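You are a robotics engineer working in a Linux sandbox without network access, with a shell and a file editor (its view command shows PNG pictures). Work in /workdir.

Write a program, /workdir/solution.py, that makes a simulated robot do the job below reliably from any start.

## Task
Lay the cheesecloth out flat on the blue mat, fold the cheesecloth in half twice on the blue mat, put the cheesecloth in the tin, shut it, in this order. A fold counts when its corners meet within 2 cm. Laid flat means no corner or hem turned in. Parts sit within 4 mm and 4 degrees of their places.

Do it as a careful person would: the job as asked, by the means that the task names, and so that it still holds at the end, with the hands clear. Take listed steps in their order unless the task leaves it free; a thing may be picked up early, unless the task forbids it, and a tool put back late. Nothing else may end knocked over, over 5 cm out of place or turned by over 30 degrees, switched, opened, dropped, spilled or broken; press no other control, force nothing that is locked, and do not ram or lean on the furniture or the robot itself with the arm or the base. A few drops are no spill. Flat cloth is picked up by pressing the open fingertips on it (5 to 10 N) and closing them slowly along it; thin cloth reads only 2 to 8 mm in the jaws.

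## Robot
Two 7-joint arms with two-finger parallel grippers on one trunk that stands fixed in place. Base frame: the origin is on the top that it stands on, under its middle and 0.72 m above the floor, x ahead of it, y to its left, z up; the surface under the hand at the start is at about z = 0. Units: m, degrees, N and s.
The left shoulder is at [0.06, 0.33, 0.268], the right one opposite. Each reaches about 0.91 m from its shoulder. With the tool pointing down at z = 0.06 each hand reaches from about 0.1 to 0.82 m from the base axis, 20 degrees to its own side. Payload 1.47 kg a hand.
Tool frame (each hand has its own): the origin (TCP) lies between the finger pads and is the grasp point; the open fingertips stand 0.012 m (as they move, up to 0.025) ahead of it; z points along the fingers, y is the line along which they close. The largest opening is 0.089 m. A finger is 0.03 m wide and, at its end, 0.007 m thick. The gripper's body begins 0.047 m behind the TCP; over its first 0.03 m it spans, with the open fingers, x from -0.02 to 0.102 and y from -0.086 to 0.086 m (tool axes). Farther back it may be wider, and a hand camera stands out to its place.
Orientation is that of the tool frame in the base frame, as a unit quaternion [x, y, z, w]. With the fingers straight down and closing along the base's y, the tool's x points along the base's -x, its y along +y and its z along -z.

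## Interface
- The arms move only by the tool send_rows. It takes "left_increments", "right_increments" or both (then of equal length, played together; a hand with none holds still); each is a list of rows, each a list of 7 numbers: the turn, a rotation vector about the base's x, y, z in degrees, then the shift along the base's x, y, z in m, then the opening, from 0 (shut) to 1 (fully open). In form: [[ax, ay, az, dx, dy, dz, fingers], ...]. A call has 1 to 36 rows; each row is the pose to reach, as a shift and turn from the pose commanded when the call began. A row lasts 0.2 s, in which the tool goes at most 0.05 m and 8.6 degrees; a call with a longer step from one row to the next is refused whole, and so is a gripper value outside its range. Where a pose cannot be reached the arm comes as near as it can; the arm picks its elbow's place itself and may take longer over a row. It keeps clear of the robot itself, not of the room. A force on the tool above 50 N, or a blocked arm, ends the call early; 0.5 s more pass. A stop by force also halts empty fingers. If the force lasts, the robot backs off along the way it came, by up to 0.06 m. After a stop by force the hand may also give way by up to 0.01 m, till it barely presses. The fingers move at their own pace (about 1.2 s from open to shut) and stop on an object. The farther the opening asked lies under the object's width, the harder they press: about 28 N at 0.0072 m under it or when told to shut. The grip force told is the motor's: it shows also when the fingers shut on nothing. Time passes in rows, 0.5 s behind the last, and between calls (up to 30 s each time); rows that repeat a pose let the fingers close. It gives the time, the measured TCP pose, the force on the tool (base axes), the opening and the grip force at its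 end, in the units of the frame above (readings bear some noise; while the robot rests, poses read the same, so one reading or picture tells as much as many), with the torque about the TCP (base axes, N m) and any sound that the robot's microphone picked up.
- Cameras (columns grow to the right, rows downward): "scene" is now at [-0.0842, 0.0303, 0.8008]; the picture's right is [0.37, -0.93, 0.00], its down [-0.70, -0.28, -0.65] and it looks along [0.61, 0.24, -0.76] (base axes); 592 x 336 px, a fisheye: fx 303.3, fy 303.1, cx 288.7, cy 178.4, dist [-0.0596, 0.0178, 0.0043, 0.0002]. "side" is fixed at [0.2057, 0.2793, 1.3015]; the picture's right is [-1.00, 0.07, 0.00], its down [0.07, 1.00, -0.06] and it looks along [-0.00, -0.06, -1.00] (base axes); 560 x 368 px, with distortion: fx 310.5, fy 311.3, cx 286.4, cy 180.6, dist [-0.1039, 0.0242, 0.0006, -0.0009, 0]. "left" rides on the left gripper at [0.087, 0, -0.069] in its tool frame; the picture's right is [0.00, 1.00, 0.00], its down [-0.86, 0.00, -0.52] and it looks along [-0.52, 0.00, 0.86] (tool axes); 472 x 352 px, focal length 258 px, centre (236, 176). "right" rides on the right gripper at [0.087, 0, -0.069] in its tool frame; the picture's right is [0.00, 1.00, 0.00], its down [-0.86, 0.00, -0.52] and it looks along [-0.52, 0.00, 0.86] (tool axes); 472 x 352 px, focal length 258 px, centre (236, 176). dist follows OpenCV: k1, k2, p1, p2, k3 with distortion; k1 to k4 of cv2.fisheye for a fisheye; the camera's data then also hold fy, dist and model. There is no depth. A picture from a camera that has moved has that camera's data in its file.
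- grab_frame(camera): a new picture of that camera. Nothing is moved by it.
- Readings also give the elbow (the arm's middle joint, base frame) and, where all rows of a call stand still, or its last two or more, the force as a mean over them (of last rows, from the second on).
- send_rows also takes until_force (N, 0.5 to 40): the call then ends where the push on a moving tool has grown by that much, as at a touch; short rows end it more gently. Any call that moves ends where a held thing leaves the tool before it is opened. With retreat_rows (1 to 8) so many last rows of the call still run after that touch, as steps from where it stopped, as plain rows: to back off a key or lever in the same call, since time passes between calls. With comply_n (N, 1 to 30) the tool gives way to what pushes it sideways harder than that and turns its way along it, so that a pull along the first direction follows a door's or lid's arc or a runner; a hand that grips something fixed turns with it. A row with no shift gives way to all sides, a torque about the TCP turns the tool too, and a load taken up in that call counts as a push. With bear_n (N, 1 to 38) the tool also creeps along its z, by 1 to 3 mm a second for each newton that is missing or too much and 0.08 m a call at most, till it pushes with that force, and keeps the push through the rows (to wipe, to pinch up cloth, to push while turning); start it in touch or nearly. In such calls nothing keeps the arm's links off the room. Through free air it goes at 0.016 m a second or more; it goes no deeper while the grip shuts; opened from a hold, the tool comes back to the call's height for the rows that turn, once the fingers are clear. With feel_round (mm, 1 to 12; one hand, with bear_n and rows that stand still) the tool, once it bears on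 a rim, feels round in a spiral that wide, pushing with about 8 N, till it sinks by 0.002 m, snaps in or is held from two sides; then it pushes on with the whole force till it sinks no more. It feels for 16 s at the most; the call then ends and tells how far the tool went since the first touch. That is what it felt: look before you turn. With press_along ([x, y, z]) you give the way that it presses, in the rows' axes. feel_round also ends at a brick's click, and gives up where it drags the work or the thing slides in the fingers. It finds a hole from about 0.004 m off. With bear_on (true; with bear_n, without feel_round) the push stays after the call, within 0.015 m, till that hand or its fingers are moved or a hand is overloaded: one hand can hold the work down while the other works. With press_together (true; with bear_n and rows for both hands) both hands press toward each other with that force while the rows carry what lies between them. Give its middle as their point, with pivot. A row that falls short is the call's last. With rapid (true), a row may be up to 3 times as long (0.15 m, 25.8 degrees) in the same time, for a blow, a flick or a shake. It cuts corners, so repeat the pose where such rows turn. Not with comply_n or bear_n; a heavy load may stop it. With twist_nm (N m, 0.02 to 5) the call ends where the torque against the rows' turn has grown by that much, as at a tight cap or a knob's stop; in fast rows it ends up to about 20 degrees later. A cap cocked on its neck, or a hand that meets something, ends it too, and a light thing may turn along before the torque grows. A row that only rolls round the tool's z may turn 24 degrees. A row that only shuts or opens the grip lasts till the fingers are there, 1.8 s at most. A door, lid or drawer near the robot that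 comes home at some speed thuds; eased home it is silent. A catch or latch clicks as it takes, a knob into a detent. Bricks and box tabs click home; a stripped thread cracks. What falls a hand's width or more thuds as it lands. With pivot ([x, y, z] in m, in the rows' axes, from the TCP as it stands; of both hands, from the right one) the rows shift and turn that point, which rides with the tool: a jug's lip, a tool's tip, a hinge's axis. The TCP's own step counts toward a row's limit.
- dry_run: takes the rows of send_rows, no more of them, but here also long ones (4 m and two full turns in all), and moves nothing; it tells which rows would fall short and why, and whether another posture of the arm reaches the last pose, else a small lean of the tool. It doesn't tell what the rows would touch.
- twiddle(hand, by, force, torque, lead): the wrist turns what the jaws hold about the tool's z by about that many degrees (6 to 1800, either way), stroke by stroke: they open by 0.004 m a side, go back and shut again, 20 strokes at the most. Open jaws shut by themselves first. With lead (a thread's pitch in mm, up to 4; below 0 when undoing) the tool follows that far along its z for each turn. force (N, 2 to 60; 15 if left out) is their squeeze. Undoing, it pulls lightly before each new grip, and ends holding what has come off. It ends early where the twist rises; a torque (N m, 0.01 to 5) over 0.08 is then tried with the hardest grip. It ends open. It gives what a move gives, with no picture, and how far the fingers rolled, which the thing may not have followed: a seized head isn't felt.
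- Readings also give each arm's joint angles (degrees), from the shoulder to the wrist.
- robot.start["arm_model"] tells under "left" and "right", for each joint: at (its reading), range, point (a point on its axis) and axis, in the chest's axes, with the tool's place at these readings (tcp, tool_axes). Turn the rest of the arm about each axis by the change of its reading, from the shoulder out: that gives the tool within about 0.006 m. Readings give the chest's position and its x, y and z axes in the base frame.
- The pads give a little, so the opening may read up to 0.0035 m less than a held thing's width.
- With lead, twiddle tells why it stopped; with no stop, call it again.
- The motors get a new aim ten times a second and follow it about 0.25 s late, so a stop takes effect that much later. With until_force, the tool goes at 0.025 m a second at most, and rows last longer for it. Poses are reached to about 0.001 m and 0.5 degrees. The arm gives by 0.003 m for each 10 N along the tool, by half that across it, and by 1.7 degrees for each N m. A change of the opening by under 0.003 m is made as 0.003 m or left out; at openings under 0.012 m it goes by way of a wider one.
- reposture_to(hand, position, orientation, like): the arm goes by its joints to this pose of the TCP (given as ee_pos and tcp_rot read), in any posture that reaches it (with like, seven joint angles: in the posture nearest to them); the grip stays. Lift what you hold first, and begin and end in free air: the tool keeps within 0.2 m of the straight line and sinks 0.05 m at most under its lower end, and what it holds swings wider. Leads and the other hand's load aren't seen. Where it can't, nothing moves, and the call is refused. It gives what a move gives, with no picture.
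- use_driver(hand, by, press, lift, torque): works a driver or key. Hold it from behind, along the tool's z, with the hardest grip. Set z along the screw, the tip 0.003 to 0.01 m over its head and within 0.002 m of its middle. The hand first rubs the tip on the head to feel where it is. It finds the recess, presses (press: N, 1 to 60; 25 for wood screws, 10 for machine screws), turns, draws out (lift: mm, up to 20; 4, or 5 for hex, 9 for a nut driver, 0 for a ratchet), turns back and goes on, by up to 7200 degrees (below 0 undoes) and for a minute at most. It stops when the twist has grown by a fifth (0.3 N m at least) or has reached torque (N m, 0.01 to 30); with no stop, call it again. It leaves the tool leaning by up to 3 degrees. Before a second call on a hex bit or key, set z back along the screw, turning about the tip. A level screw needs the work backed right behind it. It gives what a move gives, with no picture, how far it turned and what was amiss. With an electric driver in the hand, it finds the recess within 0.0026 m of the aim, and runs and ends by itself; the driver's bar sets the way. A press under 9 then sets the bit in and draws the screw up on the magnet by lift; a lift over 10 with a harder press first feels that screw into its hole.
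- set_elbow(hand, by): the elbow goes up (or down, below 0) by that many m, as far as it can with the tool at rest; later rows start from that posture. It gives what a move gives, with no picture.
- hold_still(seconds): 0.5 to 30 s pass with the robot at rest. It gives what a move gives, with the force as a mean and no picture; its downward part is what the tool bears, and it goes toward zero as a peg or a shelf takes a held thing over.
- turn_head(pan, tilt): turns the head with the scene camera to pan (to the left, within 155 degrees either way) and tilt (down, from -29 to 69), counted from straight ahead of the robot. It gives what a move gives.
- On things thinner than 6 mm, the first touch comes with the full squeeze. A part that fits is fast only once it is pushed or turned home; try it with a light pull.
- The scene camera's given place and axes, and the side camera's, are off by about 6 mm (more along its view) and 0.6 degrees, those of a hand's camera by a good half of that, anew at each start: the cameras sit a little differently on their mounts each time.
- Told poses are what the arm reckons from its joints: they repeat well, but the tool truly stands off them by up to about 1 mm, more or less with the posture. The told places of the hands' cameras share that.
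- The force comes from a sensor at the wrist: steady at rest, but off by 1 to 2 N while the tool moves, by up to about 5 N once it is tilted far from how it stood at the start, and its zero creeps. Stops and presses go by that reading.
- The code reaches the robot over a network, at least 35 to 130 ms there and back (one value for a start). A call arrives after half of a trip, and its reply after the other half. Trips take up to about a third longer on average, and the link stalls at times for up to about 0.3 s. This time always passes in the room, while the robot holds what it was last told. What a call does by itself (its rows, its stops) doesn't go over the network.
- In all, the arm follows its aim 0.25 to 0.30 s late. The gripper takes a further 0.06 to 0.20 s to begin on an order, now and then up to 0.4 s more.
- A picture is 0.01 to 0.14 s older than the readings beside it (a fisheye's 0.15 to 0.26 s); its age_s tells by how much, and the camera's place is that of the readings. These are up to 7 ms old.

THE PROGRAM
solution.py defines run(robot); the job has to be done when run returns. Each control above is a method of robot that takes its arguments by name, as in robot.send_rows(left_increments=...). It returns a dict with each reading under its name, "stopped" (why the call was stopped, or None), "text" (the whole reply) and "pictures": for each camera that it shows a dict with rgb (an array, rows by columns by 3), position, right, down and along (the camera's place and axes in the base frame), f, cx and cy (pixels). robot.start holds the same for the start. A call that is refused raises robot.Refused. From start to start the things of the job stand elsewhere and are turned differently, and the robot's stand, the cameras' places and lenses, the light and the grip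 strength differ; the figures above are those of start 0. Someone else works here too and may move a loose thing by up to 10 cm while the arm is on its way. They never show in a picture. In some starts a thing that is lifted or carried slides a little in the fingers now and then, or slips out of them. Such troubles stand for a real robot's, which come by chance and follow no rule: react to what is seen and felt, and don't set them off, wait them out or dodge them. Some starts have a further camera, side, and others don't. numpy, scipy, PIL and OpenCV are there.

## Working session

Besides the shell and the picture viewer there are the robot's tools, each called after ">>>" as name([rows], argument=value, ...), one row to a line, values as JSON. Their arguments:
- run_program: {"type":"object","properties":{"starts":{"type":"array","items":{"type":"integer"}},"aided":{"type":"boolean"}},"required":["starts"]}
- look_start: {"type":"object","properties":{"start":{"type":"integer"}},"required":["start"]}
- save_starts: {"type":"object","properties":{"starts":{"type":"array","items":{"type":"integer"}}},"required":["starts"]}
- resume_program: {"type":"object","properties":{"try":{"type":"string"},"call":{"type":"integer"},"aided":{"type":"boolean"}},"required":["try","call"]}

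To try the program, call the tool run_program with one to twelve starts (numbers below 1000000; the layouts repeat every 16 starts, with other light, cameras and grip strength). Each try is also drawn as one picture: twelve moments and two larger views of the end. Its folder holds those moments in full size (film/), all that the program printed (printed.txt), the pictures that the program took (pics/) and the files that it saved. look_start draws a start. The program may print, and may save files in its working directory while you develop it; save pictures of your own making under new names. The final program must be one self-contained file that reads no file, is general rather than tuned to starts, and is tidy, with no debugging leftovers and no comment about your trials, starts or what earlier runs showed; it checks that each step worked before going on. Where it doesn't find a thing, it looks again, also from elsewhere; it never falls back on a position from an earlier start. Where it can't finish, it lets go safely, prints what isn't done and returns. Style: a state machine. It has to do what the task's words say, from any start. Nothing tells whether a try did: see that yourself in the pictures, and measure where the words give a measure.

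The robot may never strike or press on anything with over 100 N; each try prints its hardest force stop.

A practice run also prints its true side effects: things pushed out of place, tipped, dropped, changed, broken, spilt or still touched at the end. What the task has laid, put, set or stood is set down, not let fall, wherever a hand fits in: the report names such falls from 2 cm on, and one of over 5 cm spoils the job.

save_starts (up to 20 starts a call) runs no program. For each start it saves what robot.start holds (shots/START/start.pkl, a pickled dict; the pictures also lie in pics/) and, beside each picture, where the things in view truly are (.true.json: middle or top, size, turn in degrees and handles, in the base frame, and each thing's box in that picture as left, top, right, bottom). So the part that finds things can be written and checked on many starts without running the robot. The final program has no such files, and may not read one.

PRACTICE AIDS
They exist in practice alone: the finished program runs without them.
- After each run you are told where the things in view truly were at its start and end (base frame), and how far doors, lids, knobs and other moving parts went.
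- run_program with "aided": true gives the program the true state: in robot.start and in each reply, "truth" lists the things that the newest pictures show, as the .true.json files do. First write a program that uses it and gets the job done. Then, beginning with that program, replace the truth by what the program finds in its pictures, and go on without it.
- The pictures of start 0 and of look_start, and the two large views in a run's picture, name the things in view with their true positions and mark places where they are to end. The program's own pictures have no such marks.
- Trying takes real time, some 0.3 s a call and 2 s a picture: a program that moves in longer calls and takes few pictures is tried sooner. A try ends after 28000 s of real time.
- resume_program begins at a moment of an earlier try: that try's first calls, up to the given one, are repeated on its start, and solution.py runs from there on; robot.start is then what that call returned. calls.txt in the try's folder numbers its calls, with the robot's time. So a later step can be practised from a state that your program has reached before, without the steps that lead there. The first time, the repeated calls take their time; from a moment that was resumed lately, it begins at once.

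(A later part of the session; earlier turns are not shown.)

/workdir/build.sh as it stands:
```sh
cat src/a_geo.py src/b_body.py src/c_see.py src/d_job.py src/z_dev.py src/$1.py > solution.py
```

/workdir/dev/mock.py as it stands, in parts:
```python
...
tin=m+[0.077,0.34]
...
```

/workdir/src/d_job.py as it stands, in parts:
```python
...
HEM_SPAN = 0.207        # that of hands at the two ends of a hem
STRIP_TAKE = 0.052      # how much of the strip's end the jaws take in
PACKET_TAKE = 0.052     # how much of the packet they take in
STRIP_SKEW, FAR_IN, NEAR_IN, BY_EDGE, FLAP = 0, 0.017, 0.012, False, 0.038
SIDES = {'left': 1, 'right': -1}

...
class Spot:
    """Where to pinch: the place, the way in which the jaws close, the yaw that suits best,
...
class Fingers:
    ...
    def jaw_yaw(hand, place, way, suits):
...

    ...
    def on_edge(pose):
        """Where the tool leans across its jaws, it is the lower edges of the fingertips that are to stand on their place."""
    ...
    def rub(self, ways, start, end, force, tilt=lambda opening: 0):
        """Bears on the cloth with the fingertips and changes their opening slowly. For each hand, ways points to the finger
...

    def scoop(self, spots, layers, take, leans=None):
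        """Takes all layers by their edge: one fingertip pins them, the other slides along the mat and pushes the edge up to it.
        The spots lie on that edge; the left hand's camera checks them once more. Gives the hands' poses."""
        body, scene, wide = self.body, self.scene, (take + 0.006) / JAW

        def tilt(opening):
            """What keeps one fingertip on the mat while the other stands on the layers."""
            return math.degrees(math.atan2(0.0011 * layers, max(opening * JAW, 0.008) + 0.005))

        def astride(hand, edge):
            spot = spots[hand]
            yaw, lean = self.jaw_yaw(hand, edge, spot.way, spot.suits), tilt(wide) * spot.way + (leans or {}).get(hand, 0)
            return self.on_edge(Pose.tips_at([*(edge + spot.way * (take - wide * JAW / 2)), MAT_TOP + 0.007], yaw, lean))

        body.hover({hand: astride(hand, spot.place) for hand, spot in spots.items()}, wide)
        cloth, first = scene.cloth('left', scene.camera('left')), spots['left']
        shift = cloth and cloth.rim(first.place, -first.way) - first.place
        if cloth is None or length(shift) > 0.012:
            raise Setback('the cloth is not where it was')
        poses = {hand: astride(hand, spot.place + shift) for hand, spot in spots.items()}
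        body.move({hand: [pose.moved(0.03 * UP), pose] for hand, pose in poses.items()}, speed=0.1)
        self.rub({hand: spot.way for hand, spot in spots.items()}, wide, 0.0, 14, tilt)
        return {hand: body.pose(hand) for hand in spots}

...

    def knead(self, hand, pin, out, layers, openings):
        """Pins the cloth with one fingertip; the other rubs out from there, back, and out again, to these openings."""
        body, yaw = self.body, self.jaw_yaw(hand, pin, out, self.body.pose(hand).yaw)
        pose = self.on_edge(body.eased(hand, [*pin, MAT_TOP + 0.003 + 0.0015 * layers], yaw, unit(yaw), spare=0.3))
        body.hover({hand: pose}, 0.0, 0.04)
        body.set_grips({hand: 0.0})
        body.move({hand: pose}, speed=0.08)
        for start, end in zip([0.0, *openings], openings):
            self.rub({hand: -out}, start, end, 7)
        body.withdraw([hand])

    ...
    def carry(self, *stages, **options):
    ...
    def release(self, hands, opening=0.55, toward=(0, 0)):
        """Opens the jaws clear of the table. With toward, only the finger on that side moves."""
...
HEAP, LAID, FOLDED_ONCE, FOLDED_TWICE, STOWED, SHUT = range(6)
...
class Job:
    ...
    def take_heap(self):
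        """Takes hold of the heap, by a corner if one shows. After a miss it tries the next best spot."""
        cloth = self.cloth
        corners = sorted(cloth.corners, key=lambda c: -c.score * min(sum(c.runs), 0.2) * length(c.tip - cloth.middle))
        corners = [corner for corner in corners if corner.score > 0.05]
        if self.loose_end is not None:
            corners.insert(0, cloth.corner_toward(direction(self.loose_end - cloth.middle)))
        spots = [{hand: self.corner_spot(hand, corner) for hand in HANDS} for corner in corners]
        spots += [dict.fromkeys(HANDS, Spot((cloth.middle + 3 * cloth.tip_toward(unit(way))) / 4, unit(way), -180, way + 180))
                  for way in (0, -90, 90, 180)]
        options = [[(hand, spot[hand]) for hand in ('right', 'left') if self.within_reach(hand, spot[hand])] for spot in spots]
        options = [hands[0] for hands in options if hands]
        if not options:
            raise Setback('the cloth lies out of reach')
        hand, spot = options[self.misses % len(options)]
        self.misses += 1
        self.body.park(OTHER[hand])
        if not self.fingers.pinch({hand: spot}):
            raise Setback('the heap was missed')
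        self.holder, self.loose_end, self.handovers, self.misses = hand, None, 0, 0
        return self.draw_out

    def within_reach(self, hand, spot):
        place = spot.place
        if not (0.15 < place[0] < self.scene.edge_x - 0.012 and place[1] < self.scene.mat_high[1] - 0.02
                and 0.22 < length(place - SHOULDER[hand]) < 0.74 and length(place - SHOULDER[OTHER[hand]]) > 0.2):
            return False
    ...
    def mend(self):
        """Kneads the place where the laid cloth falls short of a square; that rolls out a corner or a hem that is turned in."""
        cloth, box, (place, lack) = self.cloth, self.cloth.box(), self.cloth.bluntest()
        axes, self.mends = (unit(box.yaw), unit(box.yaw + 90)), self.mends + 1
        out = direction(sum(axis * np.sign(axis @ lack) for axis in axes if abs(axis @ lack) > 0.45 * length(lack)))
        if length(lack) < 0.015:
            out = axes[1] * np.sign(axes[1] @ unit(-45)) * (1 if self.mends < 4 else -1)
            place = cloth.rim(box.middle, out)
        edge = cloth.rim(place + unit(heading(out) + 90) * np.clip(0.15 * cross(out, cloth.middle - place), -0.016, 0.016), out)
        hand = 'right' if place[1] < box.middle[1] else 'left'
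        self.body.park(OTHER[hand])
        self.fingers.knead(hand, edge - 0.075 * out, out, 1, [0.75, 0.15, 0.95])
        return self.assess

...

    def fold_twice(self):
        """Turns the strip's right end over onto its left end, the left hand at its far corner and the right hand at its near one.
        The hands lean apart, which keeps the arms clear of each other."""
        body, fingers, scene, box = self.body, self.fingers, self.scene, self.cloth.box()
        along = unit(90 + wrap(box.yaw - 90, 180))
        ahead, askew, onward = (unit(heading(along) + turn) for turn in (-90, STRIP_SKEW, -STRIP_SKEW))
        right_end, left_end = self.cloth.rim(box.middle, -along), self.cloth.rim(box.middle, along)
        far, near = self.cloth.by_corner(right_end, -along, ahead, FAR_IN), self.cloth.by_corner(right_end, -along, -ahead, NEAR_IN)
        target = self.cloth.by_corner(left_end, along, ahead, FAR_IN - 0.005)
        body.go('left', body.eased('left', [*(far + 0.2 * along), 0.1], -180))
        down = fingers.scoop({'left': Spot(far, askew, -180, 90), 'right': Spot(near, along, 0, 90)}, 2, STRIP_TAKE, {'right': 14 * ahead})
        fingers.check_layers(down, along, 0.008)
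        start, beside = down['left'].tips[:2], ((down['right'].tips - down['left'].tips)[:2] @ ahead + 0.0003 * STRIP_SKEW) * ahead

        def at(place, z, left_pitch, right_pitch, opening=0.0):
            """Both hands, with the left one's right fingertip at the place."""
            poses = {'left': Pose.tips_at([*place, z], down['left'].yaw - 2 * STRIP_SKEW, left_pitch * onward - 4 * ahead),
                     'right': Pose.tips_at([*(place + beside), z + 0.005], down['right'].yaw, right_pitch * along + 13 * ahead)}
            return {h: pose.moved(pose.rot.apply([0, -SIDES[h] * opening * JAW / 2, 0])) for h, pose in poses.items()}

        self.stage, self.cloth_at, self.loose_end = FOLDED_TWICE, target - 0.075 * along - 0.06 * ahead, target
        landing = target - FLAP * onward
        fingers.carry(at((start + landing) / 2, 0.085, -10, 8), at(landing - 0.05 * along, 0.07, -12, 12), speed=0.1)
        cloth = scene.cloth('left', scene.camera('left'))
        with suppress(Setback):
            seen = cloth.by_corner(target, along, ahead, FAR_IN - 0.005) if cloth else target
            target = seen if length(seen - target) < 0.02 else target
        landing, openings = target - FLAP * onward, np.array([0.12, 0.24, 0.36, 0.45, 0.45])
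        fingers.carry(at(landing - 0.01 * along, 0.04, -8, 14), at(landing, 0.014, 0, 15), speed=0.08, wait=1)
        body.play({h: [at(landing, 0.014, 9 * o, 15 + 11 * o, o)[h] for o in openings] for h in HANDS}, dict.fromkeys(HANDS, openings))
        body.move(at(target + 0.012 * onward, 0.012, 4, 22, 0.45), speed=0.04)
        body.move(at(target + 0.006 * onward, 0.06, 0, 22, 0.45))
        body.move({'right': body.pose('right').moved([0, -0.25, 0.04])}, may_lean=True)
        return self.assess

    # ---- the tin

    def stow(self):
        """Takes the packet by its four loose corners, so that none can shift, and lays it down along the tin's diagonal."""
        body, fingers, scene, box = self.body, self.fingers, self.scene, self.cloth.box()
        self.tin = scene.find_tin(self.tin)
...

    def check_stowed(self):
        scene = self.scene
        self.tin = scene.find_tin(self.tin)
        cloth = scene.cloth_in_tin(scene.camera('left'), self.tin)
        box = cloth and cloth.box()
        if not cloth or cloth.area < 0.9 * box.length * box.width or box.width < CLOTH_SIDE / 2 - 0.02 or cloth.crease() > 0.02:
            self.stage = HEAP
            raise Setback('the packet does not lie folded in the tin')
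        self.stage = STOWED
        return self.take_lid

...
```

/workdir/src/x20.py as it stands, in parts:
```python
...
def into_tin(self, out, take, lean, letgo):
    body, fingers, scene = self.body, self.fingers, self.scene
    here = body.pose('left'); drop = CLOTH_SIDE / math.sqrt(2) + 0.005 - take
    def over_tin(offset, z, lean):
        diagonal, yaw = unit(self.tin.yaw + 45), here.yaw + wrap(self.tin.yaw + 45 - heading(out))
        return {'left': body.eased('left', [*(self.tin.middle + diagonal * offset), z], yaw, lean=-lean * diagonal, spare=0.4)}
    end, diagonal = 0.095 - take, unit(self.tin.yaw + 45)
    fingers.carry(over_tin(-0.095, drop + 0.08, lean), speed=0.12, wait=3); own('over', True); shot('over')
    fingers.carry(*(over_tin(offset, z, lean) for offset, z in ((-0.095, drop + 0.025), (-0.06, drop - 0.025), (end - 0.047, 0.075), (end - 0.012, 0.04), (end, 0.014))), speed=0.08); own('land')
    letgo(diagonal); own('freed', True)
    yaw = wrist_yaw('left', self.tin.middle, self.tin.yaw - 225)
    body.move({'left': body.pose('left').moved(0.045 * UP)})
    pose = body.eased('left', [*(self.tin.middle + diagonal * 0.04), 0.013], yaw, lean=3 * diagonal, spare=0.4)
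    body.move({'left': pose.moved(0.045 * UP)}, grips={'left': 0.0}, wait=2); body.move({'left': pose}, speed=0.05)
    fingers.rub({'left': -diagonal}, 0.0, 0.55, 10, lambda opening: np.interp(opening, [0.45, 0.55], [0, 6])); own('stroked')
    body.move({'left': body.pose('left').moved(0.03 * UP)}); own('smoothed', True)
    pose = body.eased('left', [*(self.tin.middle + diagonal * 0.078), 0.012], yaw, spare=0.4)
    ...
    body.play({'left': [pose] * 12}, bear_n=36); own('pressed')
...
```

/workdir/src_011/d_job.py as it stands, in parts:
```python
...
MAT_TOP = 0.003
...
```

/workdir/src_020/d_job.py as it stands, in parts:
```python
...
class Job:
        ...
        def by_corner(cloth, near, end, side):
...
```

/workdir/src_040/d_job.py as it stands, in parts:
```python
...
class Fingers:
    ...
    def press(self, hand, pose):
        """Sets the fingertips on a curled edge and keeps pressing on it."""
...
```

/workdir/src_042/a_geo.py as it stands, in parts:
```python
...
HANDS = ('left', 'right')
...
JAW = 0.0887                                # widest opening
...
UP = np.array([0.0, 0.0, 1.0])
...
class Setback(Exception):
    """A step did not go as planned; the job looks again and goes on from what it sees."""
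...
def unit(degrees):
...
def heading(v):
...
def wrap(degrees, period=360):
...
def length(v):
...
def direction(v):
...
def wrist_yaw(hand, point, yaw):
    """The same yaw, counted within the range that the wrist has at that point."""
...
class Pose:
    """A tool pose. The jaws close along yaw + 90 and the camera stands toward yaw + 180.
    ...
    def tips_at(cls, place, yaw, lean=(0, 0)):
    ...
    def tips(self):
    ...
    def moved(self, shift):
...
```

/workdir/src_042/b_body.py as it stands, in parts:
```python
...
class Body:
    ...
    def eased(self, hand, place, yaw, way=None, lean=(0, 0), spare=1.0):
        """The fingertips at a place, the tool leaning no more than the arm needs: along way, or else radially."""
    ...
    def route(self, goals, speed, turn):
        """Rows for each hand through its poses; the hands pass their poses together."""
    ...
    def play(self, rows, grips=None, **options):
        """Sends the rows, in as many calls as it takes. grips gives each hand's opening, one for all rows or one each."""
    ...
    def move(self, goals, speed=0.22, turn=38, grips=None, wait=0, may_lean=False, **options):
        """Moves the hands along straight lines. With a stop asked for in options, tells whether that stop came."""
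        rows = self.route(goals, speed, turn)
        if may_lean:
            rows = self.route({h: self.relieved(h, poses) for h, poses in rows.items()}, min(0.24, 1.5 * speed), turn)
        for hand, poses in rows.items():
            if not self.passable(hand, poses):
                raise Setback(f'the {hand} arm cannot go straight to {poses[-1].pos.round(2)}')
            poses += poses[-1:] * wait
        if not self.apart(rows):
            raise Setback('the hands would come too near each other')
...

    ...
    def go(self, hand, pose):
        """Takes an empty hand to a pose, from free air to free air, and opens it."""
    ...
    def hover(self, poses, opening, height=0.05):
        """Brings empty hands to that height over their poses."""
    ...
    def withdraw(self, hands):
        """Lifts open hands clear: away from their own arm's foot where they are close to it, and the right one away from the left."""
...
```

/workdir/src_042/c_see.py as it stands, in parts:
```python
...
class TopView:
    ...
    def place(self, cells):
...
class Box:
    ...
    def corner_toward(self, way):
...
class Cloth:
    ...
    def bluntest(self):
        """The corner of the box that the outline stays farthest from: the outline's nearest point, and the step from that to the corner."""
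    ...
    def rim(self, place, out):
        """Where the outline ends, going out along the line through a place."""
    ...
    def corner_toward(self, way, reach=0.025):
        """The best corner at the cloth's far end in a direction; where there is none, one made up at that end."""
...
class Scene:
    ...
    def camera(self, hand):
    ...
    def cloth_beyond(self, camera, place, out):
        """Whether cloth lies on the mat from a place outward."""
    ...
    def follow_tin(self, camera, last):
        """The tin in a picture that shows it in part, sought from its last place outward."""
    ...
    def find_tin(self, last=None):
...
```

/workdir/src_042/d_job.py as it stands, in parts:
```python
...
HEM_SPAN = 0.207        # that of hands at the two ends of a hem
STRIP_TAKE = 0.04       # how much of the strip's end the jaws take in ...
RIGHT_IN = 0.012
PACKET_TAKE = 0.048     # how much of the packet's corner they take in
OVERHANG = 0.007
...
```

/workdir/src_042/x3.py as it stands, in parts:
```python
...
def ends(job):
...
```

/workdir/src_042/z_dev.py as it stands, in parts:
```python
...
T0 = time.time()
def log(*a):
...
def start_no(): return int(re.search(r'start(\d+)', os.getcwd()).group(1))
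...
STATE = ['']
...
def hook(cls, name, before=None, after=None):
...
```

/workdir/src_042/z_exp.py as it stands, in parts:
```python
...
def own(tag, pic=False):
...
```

View /workdir/pics/m.png

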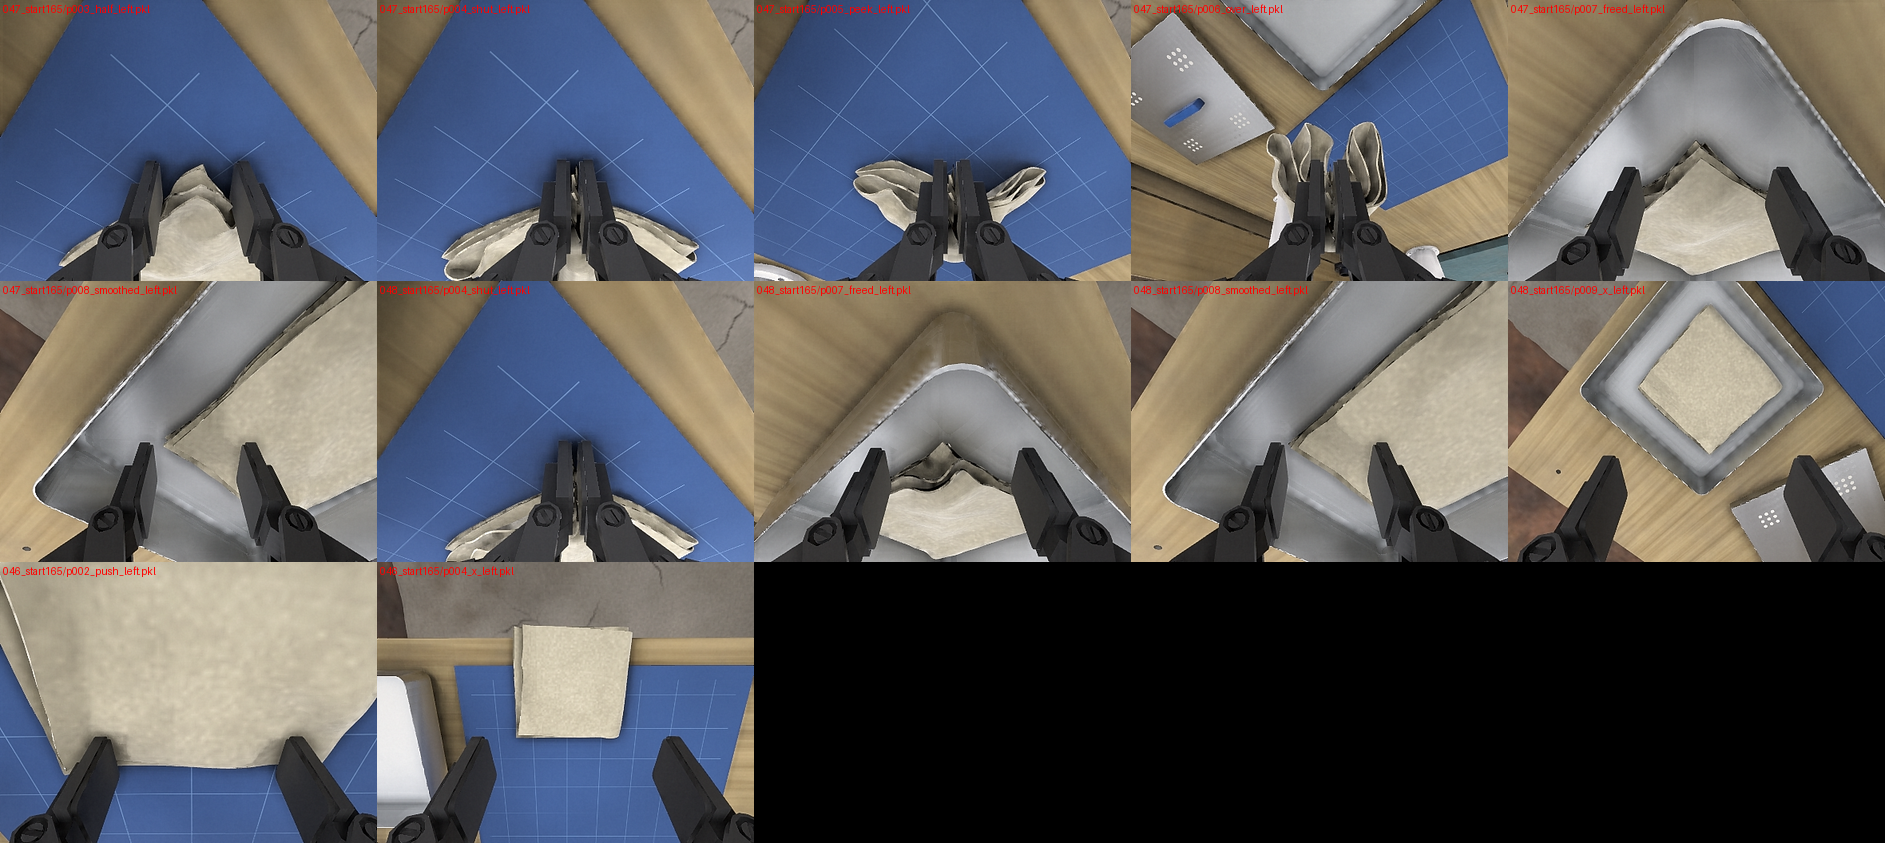

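```bash
cd /workdir; cp -r src src_048; python3 - <<'EOF'
s=open('src/d_job.py').read()
def rep(a,b,n=1):
    global s
    assert s.count(a)>=1, a
    s=s.replace(a,b)
rep("""STRIP_TAKE = 0.052      # how much of the strip's end the jaws take in
PACKET_TAKE = 0.052     # how much of the packet they take in
STRIP_SKEW, FAR_IN, NEAR_IN, BY_EDGE, FLAP = 0, 0.017, 0.012, False, 0.038
""","""STRIP_TAKE = 0.04       # how much of the strip's end the jaws take in
GATHER_AT = 0.022       # how far behind the packet's loose corners the middle of the jaws closes
""")
a=s.index("    def scoop(self"); b=s.index("    def knead(self")
s=s[:a]+'''    def moved_by(self, place, out):
        """A last look from close by: how far the cloth's edge lies from the place where it was seen before."""
        cloth = self.scene.cloth('left', self.scene.camera('left'))
        shift = cloth and cloth.rim(place, out) - place
        if cloth is None or length(shift) > 0.012:
            raise Setback('the cloth is not where it was')
        return shift

    def scoop(self, spots, leans):
        """Takes two layers by their edge: one fingertip pins them, the other slides along the mat and pushes the edge up to it.
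        The spots lie on that edge. Gives the hands' poses."""
        body, wide = self.body, (STRIP_TAKE + 0.006) / JAW

        def tilt(opening):
            """What keeps one fingertip on the mat while the other stands on the layers."""
            return math.degrees(math.atan2(0.0022, max(opening * JAW, 0.008) + 0.005))

        def astride(hand, edge):
            spot = spots[hand]
            yaw, lean = self.jaw_yaw(hand, edge, spot.way, spot.suits), tilt(wide) * spot.way + leans.get(hand, 0)
            return self.on_edge(Pose.tips_at([*(edge + spot.way * (STRIP_TAKE - wide * JAW / 2)), MAT_TOP + 0.007], yaw, lean))

        body.hover({hand: astride(hand, spot.place) for hand, spot in spots.items()}, wide)
        shift = self.moved_by(spots['left'].place, -spots['left'].way)
        poses = {hand: astride(hand, spot.place + shift) for hand, spot in spots.items()}
        body.move({hand: [pose.moved(0.03 * UP), pose] for hand, pose in poses.items()}, speed=0.1)
        self.rub({hand: spot.way for hand, spot in spots.items()}, wide, 0.0, 14, tilt)
        return {hand: body.pose(hand) for hand in spots}

    def gather(self, box, out, tip):
        """Takes all layers by their corner: the fingertips stand on the mat on either side of it and push its hems together."""
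        body, corner = self.body, box.corner_toward(out)
        pose = Pose.tips_at([*(corner - out * GATHER_AT), MAT_TOP + 0.008], wrist_yaw('left', corner, heading(out) + 180))
        body.hover({'left': pose}, 1.0)
        self.moved_by(tip, out)
        body.move({'left': pose}, speed=0.1)
        self.rub({'left': np.zeros(2)}, 1.0, 0.0, 10)
        return {'left': body.pose('left')}

    def check_layers(self, taken, way, thickest, opening, toward=(0, 0)):
        """Lifts what was taken a little. Where a layer stays behind on the mat, or the edge is rolled up in the jaws, it lays it back."""
        def lifted(inward, up):
            return {hand: pose.moved(np.r_[inward * way, up]) for hand, pose in taken.items()}

        rolled = max(map(self.body.gap, taken)) > thickest
        if not rolled:
            self.body.move({hand: [lifted(0.005, 0.02)[hand], lifted(0.04, 0.055)[hand]] for hand in taken}, speed=0.1)
            if all(map(self.holds, taken)) and not self.scene.cloth_beyond(self.scene.camera('left'), taken['left'].tips[:2], -way):
                return
            self.body.move({hand: lifted(0.0, 0.02)[hand] for hand in taken}, speed=0.06)
        self.body.move(lifted(0.0, 0.006), speed=0.06)
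        self.release(taken, opening, toward)
        raise Setback('the edge has rolled up' if rolled else 'a layer was missed')

    def smooth(self, tip, out, force):
        """Flattens the packet's loose corners: one fingertip pins them behind their tip, the other strokes outward and bears on that."""
        body = self.body
        pin = tip - 0.046 * out
        pose = body.eased('left', [*pin, 0.013], wrist_yaw('left', pin, heading(out) + 90), lean=3 * out, spare=0.4)
        body.move({'left': body.pose('left').moved((0.055 - body.pose('left').tips[2]) * UP)})
        body.move({'left': pose.moved(0.04 * UP)}, grips={'left': 0.0}, wait=2)
        body.move({'left': pose}, speed=0.05)
        self.rub({'left': -out}, 0.0, 0.46, 10, lambda opening: np.interp(opening, [0.36, 0.46], [0, 7]))
        self.rub({'left': -out}, 0.46, 0.46, force)
        body.withdraw(['left'])

'''+s[b:]
a=s.index("    def fold_twice(self"); b=s.index("    def check_stowed(self")
s=s[:a]+'''    def fold_twice(self):
        """Turns the strip's right end over onto its left end, the left hand at its far corner and the right hand at its near one.
        The hands lean apart, which keeps the arms clear of each other."""
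        body, fingers, scene, box = self.body, self.fingers, self.scene, self.cloth.box()
        along = unit(90 + wrap(box.yaw - 90, 180))
        ahead = unit(heading(along) - 90)
        right_end, left_end = self.cloth.rim(box.middle, -along), self.cloth.rim(box.middle, along)
        far, near = self.cloth.by_corner(right_end, -along, ahead, 0.017), self.cloth.by_corner(right_end, -along, -ahead, 0.012)
        target = self.cloth.by_corner(left_end, along, ahead, 0.015)
        body.go('left', body.eased('left', [*(far + 0.2 * along), 0.1], -180))
        down = fingers.scoop({'left': Spot(far, along, -180, 90), 'right': Spot(near, along, 0, 90)}, {'right': 14 * ahead})
        fingers.check_layers(down, along, 0.008, 0.55, -along)
        start, beside = down['left'].tips[:2], (down['right'].tips - down['left'].tips)[:2] @ ahead * ahead

        def at(place, z, left_pitch, right_pitch, opening=0.0):
            """Both hands, with the left one's right fingertip at the place."""
            poses = {'left': Pose.tips_at([*place, z], down['left'].yaw, left_pitch * along - 4 * ahead),
                     'right': Pose.tips_at([*(place + beside), z + 0.005], down['right'].yaw, right_pitch * along + 13 * ahead)}
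            return {h: pose.moved(pose.rot.apply([0, -SIDES[h] * opening * JAW / 2, 0])) for h, pose in poses.items()}

        self.stage, self.cloth_at, self.loose_end = FOLDED_TWICE, target - 0.075 * along - 0.06 * ahead, target
        landing = target - STRIP_TAKE * along
        fingers.carry(at((start + landing) / 2, 0.085, -10, 8), at(landing - 0.05 * along, 0.07, -12, 12), speed=0.1)
        cloth = scene.cloth('left', scene.camera('left'))
        with suppress(Setback):
            seen = cloth.by_corner(target, along, ahead, 0.015) if cloth else target
            target = seen if length(seen - target) < 0.02 else target
        landing, openings = target - STRIP_TAKE * along, np.array([0.12, 0.24, 0.36, 0.45, 0.45])
        fingers.carry(at(landing - 0.01 * along, 0.04, -8, 14), at(landing, 0.014, 0, 15), speed=0.08, wait=1)
        body.play({h: [at(landing, 0.014, 9 * o, 15 + 11 * o, o)[h] for o in openings] for h in HANDS}, dict.fromkeys(HANDS, openings))
        body.move(at(target + 0.012 * along, 0.012, 4, 22, 0.45), speed=0.04)
        body.move(at(target + 0.006 * along, 0.06, 0, 22, 0.45))
        body.move({'right': body.pose('right').moved([0, -0.25, 0.04])}, may_lean=True)
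        fingers.smooth(target + 0.012 * ahead, direction(along + ahead), 30)
        return self.assess

    # ---- the tin

    def stow(self):
        """Takes the packet by its four loose corners, so that none can shift, and lays it down along the tin's diagonal."""
        body, fingers, scene, box = self.body, self.fingers, self.scene, self.cloth.box()
        self.tin = scene.find_tin(self.tin)
        out = unit(wrap(box.yaw, 90) + 45)
        down = fingers.gather(box, out, self.cloth.rim(box.corner_toward(out), out))
        fingers.check_layers(down, -out, 0.02, 0.8)
        here, self.loose_end = down['left'], None
        fingers.carry({'left': body.eased('left', [*(here.tips[:2] - out * 0.1), 0.245], here.yaw)}, speed=0.1)

        def over_tin(offset, z, lean=-10):
            way, yaw = unit(self.tin.yaw + 45), here.yaw + wrap(self.tin.yaw + 45 - heading(out))
            return {'left': body.eased('left', [*(self.tin.middle + way * offset), z], yaw, lean=lean * way, spare=0.4)}

        for offset in (-0.04, -0.08, 0.0, -0.04):
            fingers.carry(over_tin(offset, 0.265, 15), speed=0.12, wait=1)
            last, self.tin = self.tin, scene.follow_tin(scene.camera('left'), self.tin) or self.tin
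            if self.tin is not last and length(self.tin.middle - last.middle) < 0.01:
                break
        else:
            raise Setback('the tin is not in sight')
        fingers.carry(over_tin(-0.095, 0.257), speed=0.12, wait=3)
        fingers.carry(*(over_tin(*step) for step in ((-0.095, 0.202), (-0.06, 0.152), (0.01, 0.075), (0.045, 0.04), (0.057, 0.014))), speed=0.08)
        fingers.release(['left'], 0.8)
        self.stage, diagonal = STOWED, unit(self.tin.yaw + 45)
        fingers.smooth(self.tin.middle + diagonal * 0.088, diagonal, 15)
        return self.check_stowed

'''+s[b:]
rep("def knead(self, hand, pin, out, layers, openings):","def knead(self, hand, pin, out, openings):")
rep("MAT_TOP + 0.003 + 0.0015 * layers","MAT_TOP + 0.0045")
rep("out, 1, [0.75, 0.15, 0.95])","out, [0.75, 0.15, 0.95])")
open('src/d_job.py','w').write(s)

s=open('src/b_body.py').read()
rep("""        for hand, poses in rows.items():
            if not options and length(poses[-1].pos - self.pose(hand).pos) > 0.015:
                raise Setback(f'the {hand} hand fell short of {poses[-1].pos.round(2)}')
        return bool(stopped)
""","""        if not options:
            self.arrive({hand: poses[-1] for hand, poses in rows.items()})
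        return bool(stopped)

    def arrive(self, ends):
        \"\"\"Makes good what a move has left undone, as it does after a press.\"\"\"
        def short():
            return {hand: pose for hand, pose in ends.items() if length(pose.pos - self.pose(hand).pos) > 0.012}

        if short():
            self.play(self.route(short(), 0.1, 38))
        for hand, pose in short().items():
            raise Setback(f'the {hand} hand fell short of {pose.pos.round(2)}')
""")
open('src/b_body.py','w').write(s)
EOF
cat > src/x21.py <<'EOF'
exec(open('/workdir/src/z_exp.py').read())
N = start_no()
def setup(job):
    rec = job.recover
    def recover():
        return None if time.time() - T0 > 1300 else rec()
    job.recover = recover
    if N % 4: job.take_lid = lambda: None
def late(): return STATE[0] in ('fold_twice', 'stow')
hook(Job, 'fold_twice', before=lambda s: own('strip'), after=lambda s, r: own('folded'))
hook(Fingers, 'smooth', before=lambda s, *a: own('presmooth'))
hook(Fingers, 'rub', after=lambda s, r, ways, a, b, *_: (late() or STATE[0] == 'mend') and own('rub ' + ''.join(h[0] for h in ways)))
hook(Fingers, 'carry', after=lambda s, r, *a: late() and own('carry'))
hook(Fingers, 'release', after=lambda s, r, *a: STATE[0] in ('fold_once', 'fold_twice', 'stow') and own('freed'))
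hook(Job, 'check_stowed', before=lambda s: own('stowed'))
hook(Scene, 'follow_tin', after=lambda s, r, *a: log('     follow', r))
hook(Cloth, 'crease', after=lambda s, r: log(f'     crease {r:.3f} blunt {length(s.bluntest()[1]):.3f}'))
EOF
sh build.sh x21; cat dev/mock.py | head -80; grep -n "scoop" src/z_dev.py
```

```text
"""kinematic stand-in for the robot: draws rough pictures, checks that the program runs"""
import sys,pickle,os,numpy as np,glob,json,types,cv2
from scipy.spatial.transform import Rotation
src=open('/workdir/solution.py').read()
n=int(sys.argv[1]); os.makedirs(f'/tmp/mock/000_start{n}',exist_ok=True); os.chdir(f'/tmp/mock/000_start{n}')
for f in glob.glob('*'): os.remove(f)
mod=types.ModuleType('sol'); sys.modules['sol']=mod; G=mod.__dict__; exec(src,G)
T={}
for f in glob.glob(f'/workdir/shots/{n%16}/pics/*.true.json'):
    for t in json.load(open(f))['things']: T.setdefault(t['name'],{}).update(t)
U=G['unit']; m=np.array(T['blue mat']['top'][:2]); far=m[0]+0.19
tin=m+[0.077,0.34]
LID={'c':np.array(T['tin lid']['centre'][:2]) if 'tin lid' in T else np.array([0.05,0.62]),'yaw':T.get('tin lid',{}).get('yaw',30),'top':0.018}
class R:
    class Refused(Exception): pass
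    def __init__(s):
        s.start=pickle.load(open(f'/workdir/shots/{n%16}/start.pkl','rb')); s.start['truth']=[{'name':'cheesecloth','own_corners':[[*(tin+0.07),0.01]]*4,'centre':[0,0,0]}]
        s.now=dict(s.start); s.m={h:G['ArmModel'](h,s.start['arm_model'][h],np.array(s.start['chest position'])) for h in G['HANDS']}
    def rep(s,dt,stopped=None): s.now['time']+=dt; return {**s.now,'text':'','stopped':stopped,'pictures':{}}
    def set(s,h,p,r,like=None):
        P=types.SimpleNamespace(pos=p,rot=r); s.now[h+'_joint angles']=s.m[h].solve(like or s.now[h+'_joint angles'],P,8)[0].tolist()
        s.now[h+'_ee_pos']=p.tolist(); s.now[h+'_tcp_rot']=r.as_quat().tolist()
    def send_rows(s,**a):
        st=G['STATE'][0]; stopped=None
        for h in G['HANDS']:
            rows=a.get(h+'_increments')
            if not rows: continue
            if 'until_force' in a: rows=rows[:max(1,len(rows)*(1 if st=='lay' else 2)//3)]; stopped='touch'
            assert len(rows)<=36; p0=np.array(s.now[h+'_ee_pos']); r0=Rotation.from_quat(s.now[h+'_tcp_rot']); last=(p0,r0)
            for row in rows:
                p,r=p0+row[3:6],Rotation.from_rotvec(row[:3],degrees=True)*r0
                assert np.linalg.norm(p-last[0])<=0.05 and np.degrees((r*last[1].inv()).magnitude())<=8.6 and 0<=row[6]<=1,row
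                s.set(h,p,r); last=(p,r); s.now[h+'_finger_gap']=max(0.011 if st in('take_lid','shut') else 0.003,row[6]*0.0887)
            k=len(rows)
        return s.rep(k*0.2+0.6,stopped)
    def hold_still(s,seconds): return s.rep(seconds)
    def reposture_to(s,hand,position,orientation,like): s.set(hand,np.array(position),Rotation.from_quat(orientation),like); return s.rep(3)
    def grab_frame(s,camera):
        r=s.rep(0.1); job=G['JOB'][0]; st=G['STATE'][0]
        rot=Rotation.from_quat(s.now[camera+'_tcp_rot']); cam=dict(position=np.array(s.now[camera+'_ee_pos'])+rot.apply([0.087,0,-0.069]),right=rot.apply([0,1,0]),down=rot.apply([-0.856,0,-0.517]),along=rot.apply([-0.517,0,0.856]),f=258.4,cx=236,cy=176)
        v,u=np.mgrid[:352*2,:472*2]; px=np.c_[u.ravel(),v.ravel()]/2-0.25; img=np.zeros((len(px),3),np.uint8); img[:]=(120,120,125)
        def poly(p,c,z=0.003):
            q=G['on_level'](cam,px,z); p=np.array(p); s_=np.array([G['cross'](b-a,q-a) for a,b in zip(p,np.roll(p,-1,0))])
            img[((s_>0).all(0)|(s_<0).all(0))]=c
        sq=np.array([[1,1],[-1,1],[-1,-1],[1,-1]]); rs=lambda c,y,a,b: c+(sq*[a,b])@np.array([U(y),U(y+90)])
        poly(rs([far+.03-1,0],0,1,2),(170,140,95),0); poly(m+sq*[0.19,0.2],(55,85,150))
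        x=np.clip(far-0.12,0.32,0.38); A=np.array(T['cheesecloth']['own_corners'][3][:2]); d=G['heading'](A-T['cheesecloth']['centre'][:2])
        c=np.array([max(far-0.022-0.149,0.16+0.125),m[1]-0.025])
        shape={'take_trailing_corner':np.array([[x,-0.27],[x+0.09,0.0],[x,0.09],[x-0.09,0]]),
          'take_side_corner':np.array([[far,-0.21],[far,0.18],[far-0.21,-0.02]])}.get(st)
        if shape is None: shape=[np.array([A,A+0.11*U(d+135),A+0.2*U(d+160),A+0.22*U(d+180),A+0.2*U(d+200),A+0.11*U(d+225)]),c+sq*0.149,[min(far,.47)-.088,c[1]]+sq*[0.077,0.149],[min(far,.47)-.095,m[1]-0.08]+sq*0.076,0][min(job.stage,3)]
        intin=st in('check_stowed','take_lid','shut','check_shut')
        if not intin and not (st in('fold_twice','stow') and s.now['left_finger_gap']<0.01 and (st=='stow' or job.stage==2)): poly(shape,(190,180,140),0.004)
        poly(tin+sq*0.107,(175,178,185),0.05)
        if intin: poly(tin+sq*0.076,(190,180,140),0.014)
        L=LID if st!='check_shut' else {'c':tin,'yaw':90,'top':0.053}
        poly(rs(L['c'],L['yaw'],.112,.112),(175,178,185),L['top']); poly(rs(L['c'],L['yaw'],.04,.007),(30,70,160),L['top']+0.02)
        cam['rgb']=cv2.resize(img.reshape(704,944,3),(472,352),interpolation=cv2.INTER_AREA); r['pictures']={camera:cam}
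        return r
G['run'](R())
64:hook(Fingers, 'scoop', after=lambda s, r, *a: [log('     scoop', s.body.gap(h), h, p.tips) for h, p in r.items()])
```

```bash
cd /workdir; python3 - <<'EOF'
s=open('src/d_job.py').read()
s=s.replace("landing = target - STRIP_TAKE * along\n","landing = target - flap\n").replace("landing, openings = target - STRIP_TAKE * along,","landing, openings = target - flap,")
s=s.replace("""        ahead = unit(heading(along) - 90)
        right_end,""","""        ahead, flap = unit(heading(along) - 90), (STRIP_TAKE + 0.002) * along
        right_end,""")
s=s.replace("(0.055 - body.pose('left').tips[2])","(0.06 - body.pose('left').tips[2])").replace("""        body.move({'left': pose.moved(0.04 * UP)}, grips={'left': 0.0}, wait=2)
        body.move({'left': pose}, speed=0.05)""","""        body.move({'left': pose.moved(0.045 * UP)}, grips={'left': 0.0}, wait=2)
        body.move({'left': pose}, speed=0.06)""")
open('src/d_job.py','w').write(s)
EOF
sh build.sh x21; for n in 0 4 12 16; do python3 dev/mock.py $n | tail -5; done; grep -E "follow|PRINT" /tmp/mock/000_start*/log.txt | tail -20
```

```text
The cloth lies folded in the shut tin.
['check_shut'] 9
The cloth lies folded in the shut tin.
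['check_shut'] 9
The cloth lies folded in the shut tin.
['check_shut'] 9
The cloth lies folded in the shut tin.
['check_shut'] 9
/tmp/mock/000_start2/log.txt:     follow B([0.3522 0.5898] yaw -0.0 0.2165 x 0.2165 top 0.0000)
/tmp/mock/000_start2/log.txt:PRINT The cloth lies folded in the shut tin.
/tmp/mock/000_start2/log.txt:PRINT ['check_shut'] 28
/tmp/mock/000_start208/log.txt:PRINT fold_twice: the cloth is not where it was
/tmp/mock/000_start208/log.txt:PRINT The cloth lies folded in the shut tin.
/tmp/mock/000_start208/log.txt:PRINT ['check_shut'] 8
/tmp/mock/000_start209/log.txt:PRINT ['check_stowed'] 7
/tmp/mock/000_start211/log.txt:PRINT ['check_stowed'] 8
/tmp/mock/000_start213/log.txt:PRINT fold_twice: the cloth is not where it was
/tmp/mock/000_start213/log.txt:PRINT ['check_stowed'] 7
/tmp/mock/000_start220/log.txt:PRINT The cloth lies folded in the shut tin.
/tmp/mock/000_start220/log.txt:PRINT ['check_shut'] 9
/tmp/mock/000_start221/log.txt:PRINT fold_twice: the cloth is not where it was
/tmp/mock/000_start221/log.txt:PRINT ['check_stowed'] 7
/tmp/mock/000_start222/log.txt:PRINT fold_twice: the cloth is not where it was
/tmp/mock/000_start222/log.txt:PRINT ['check_stowed'] 7
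/tmp/mock/000_start4/log.txt:     follow B([0.4017 0.5897] yaw -0.0 0.2158 x 0.2158 top 0.0000)
/tmp/mock/000_start4/log.txt:PRINT The cloth lies folded in the shut tin.
/tmp/mock/000_start4/log.txt:PRINT ['check_shut'] 9
/tmp/mock/000_start5/log.txt:PRINT ['check_stowed'] 22
```

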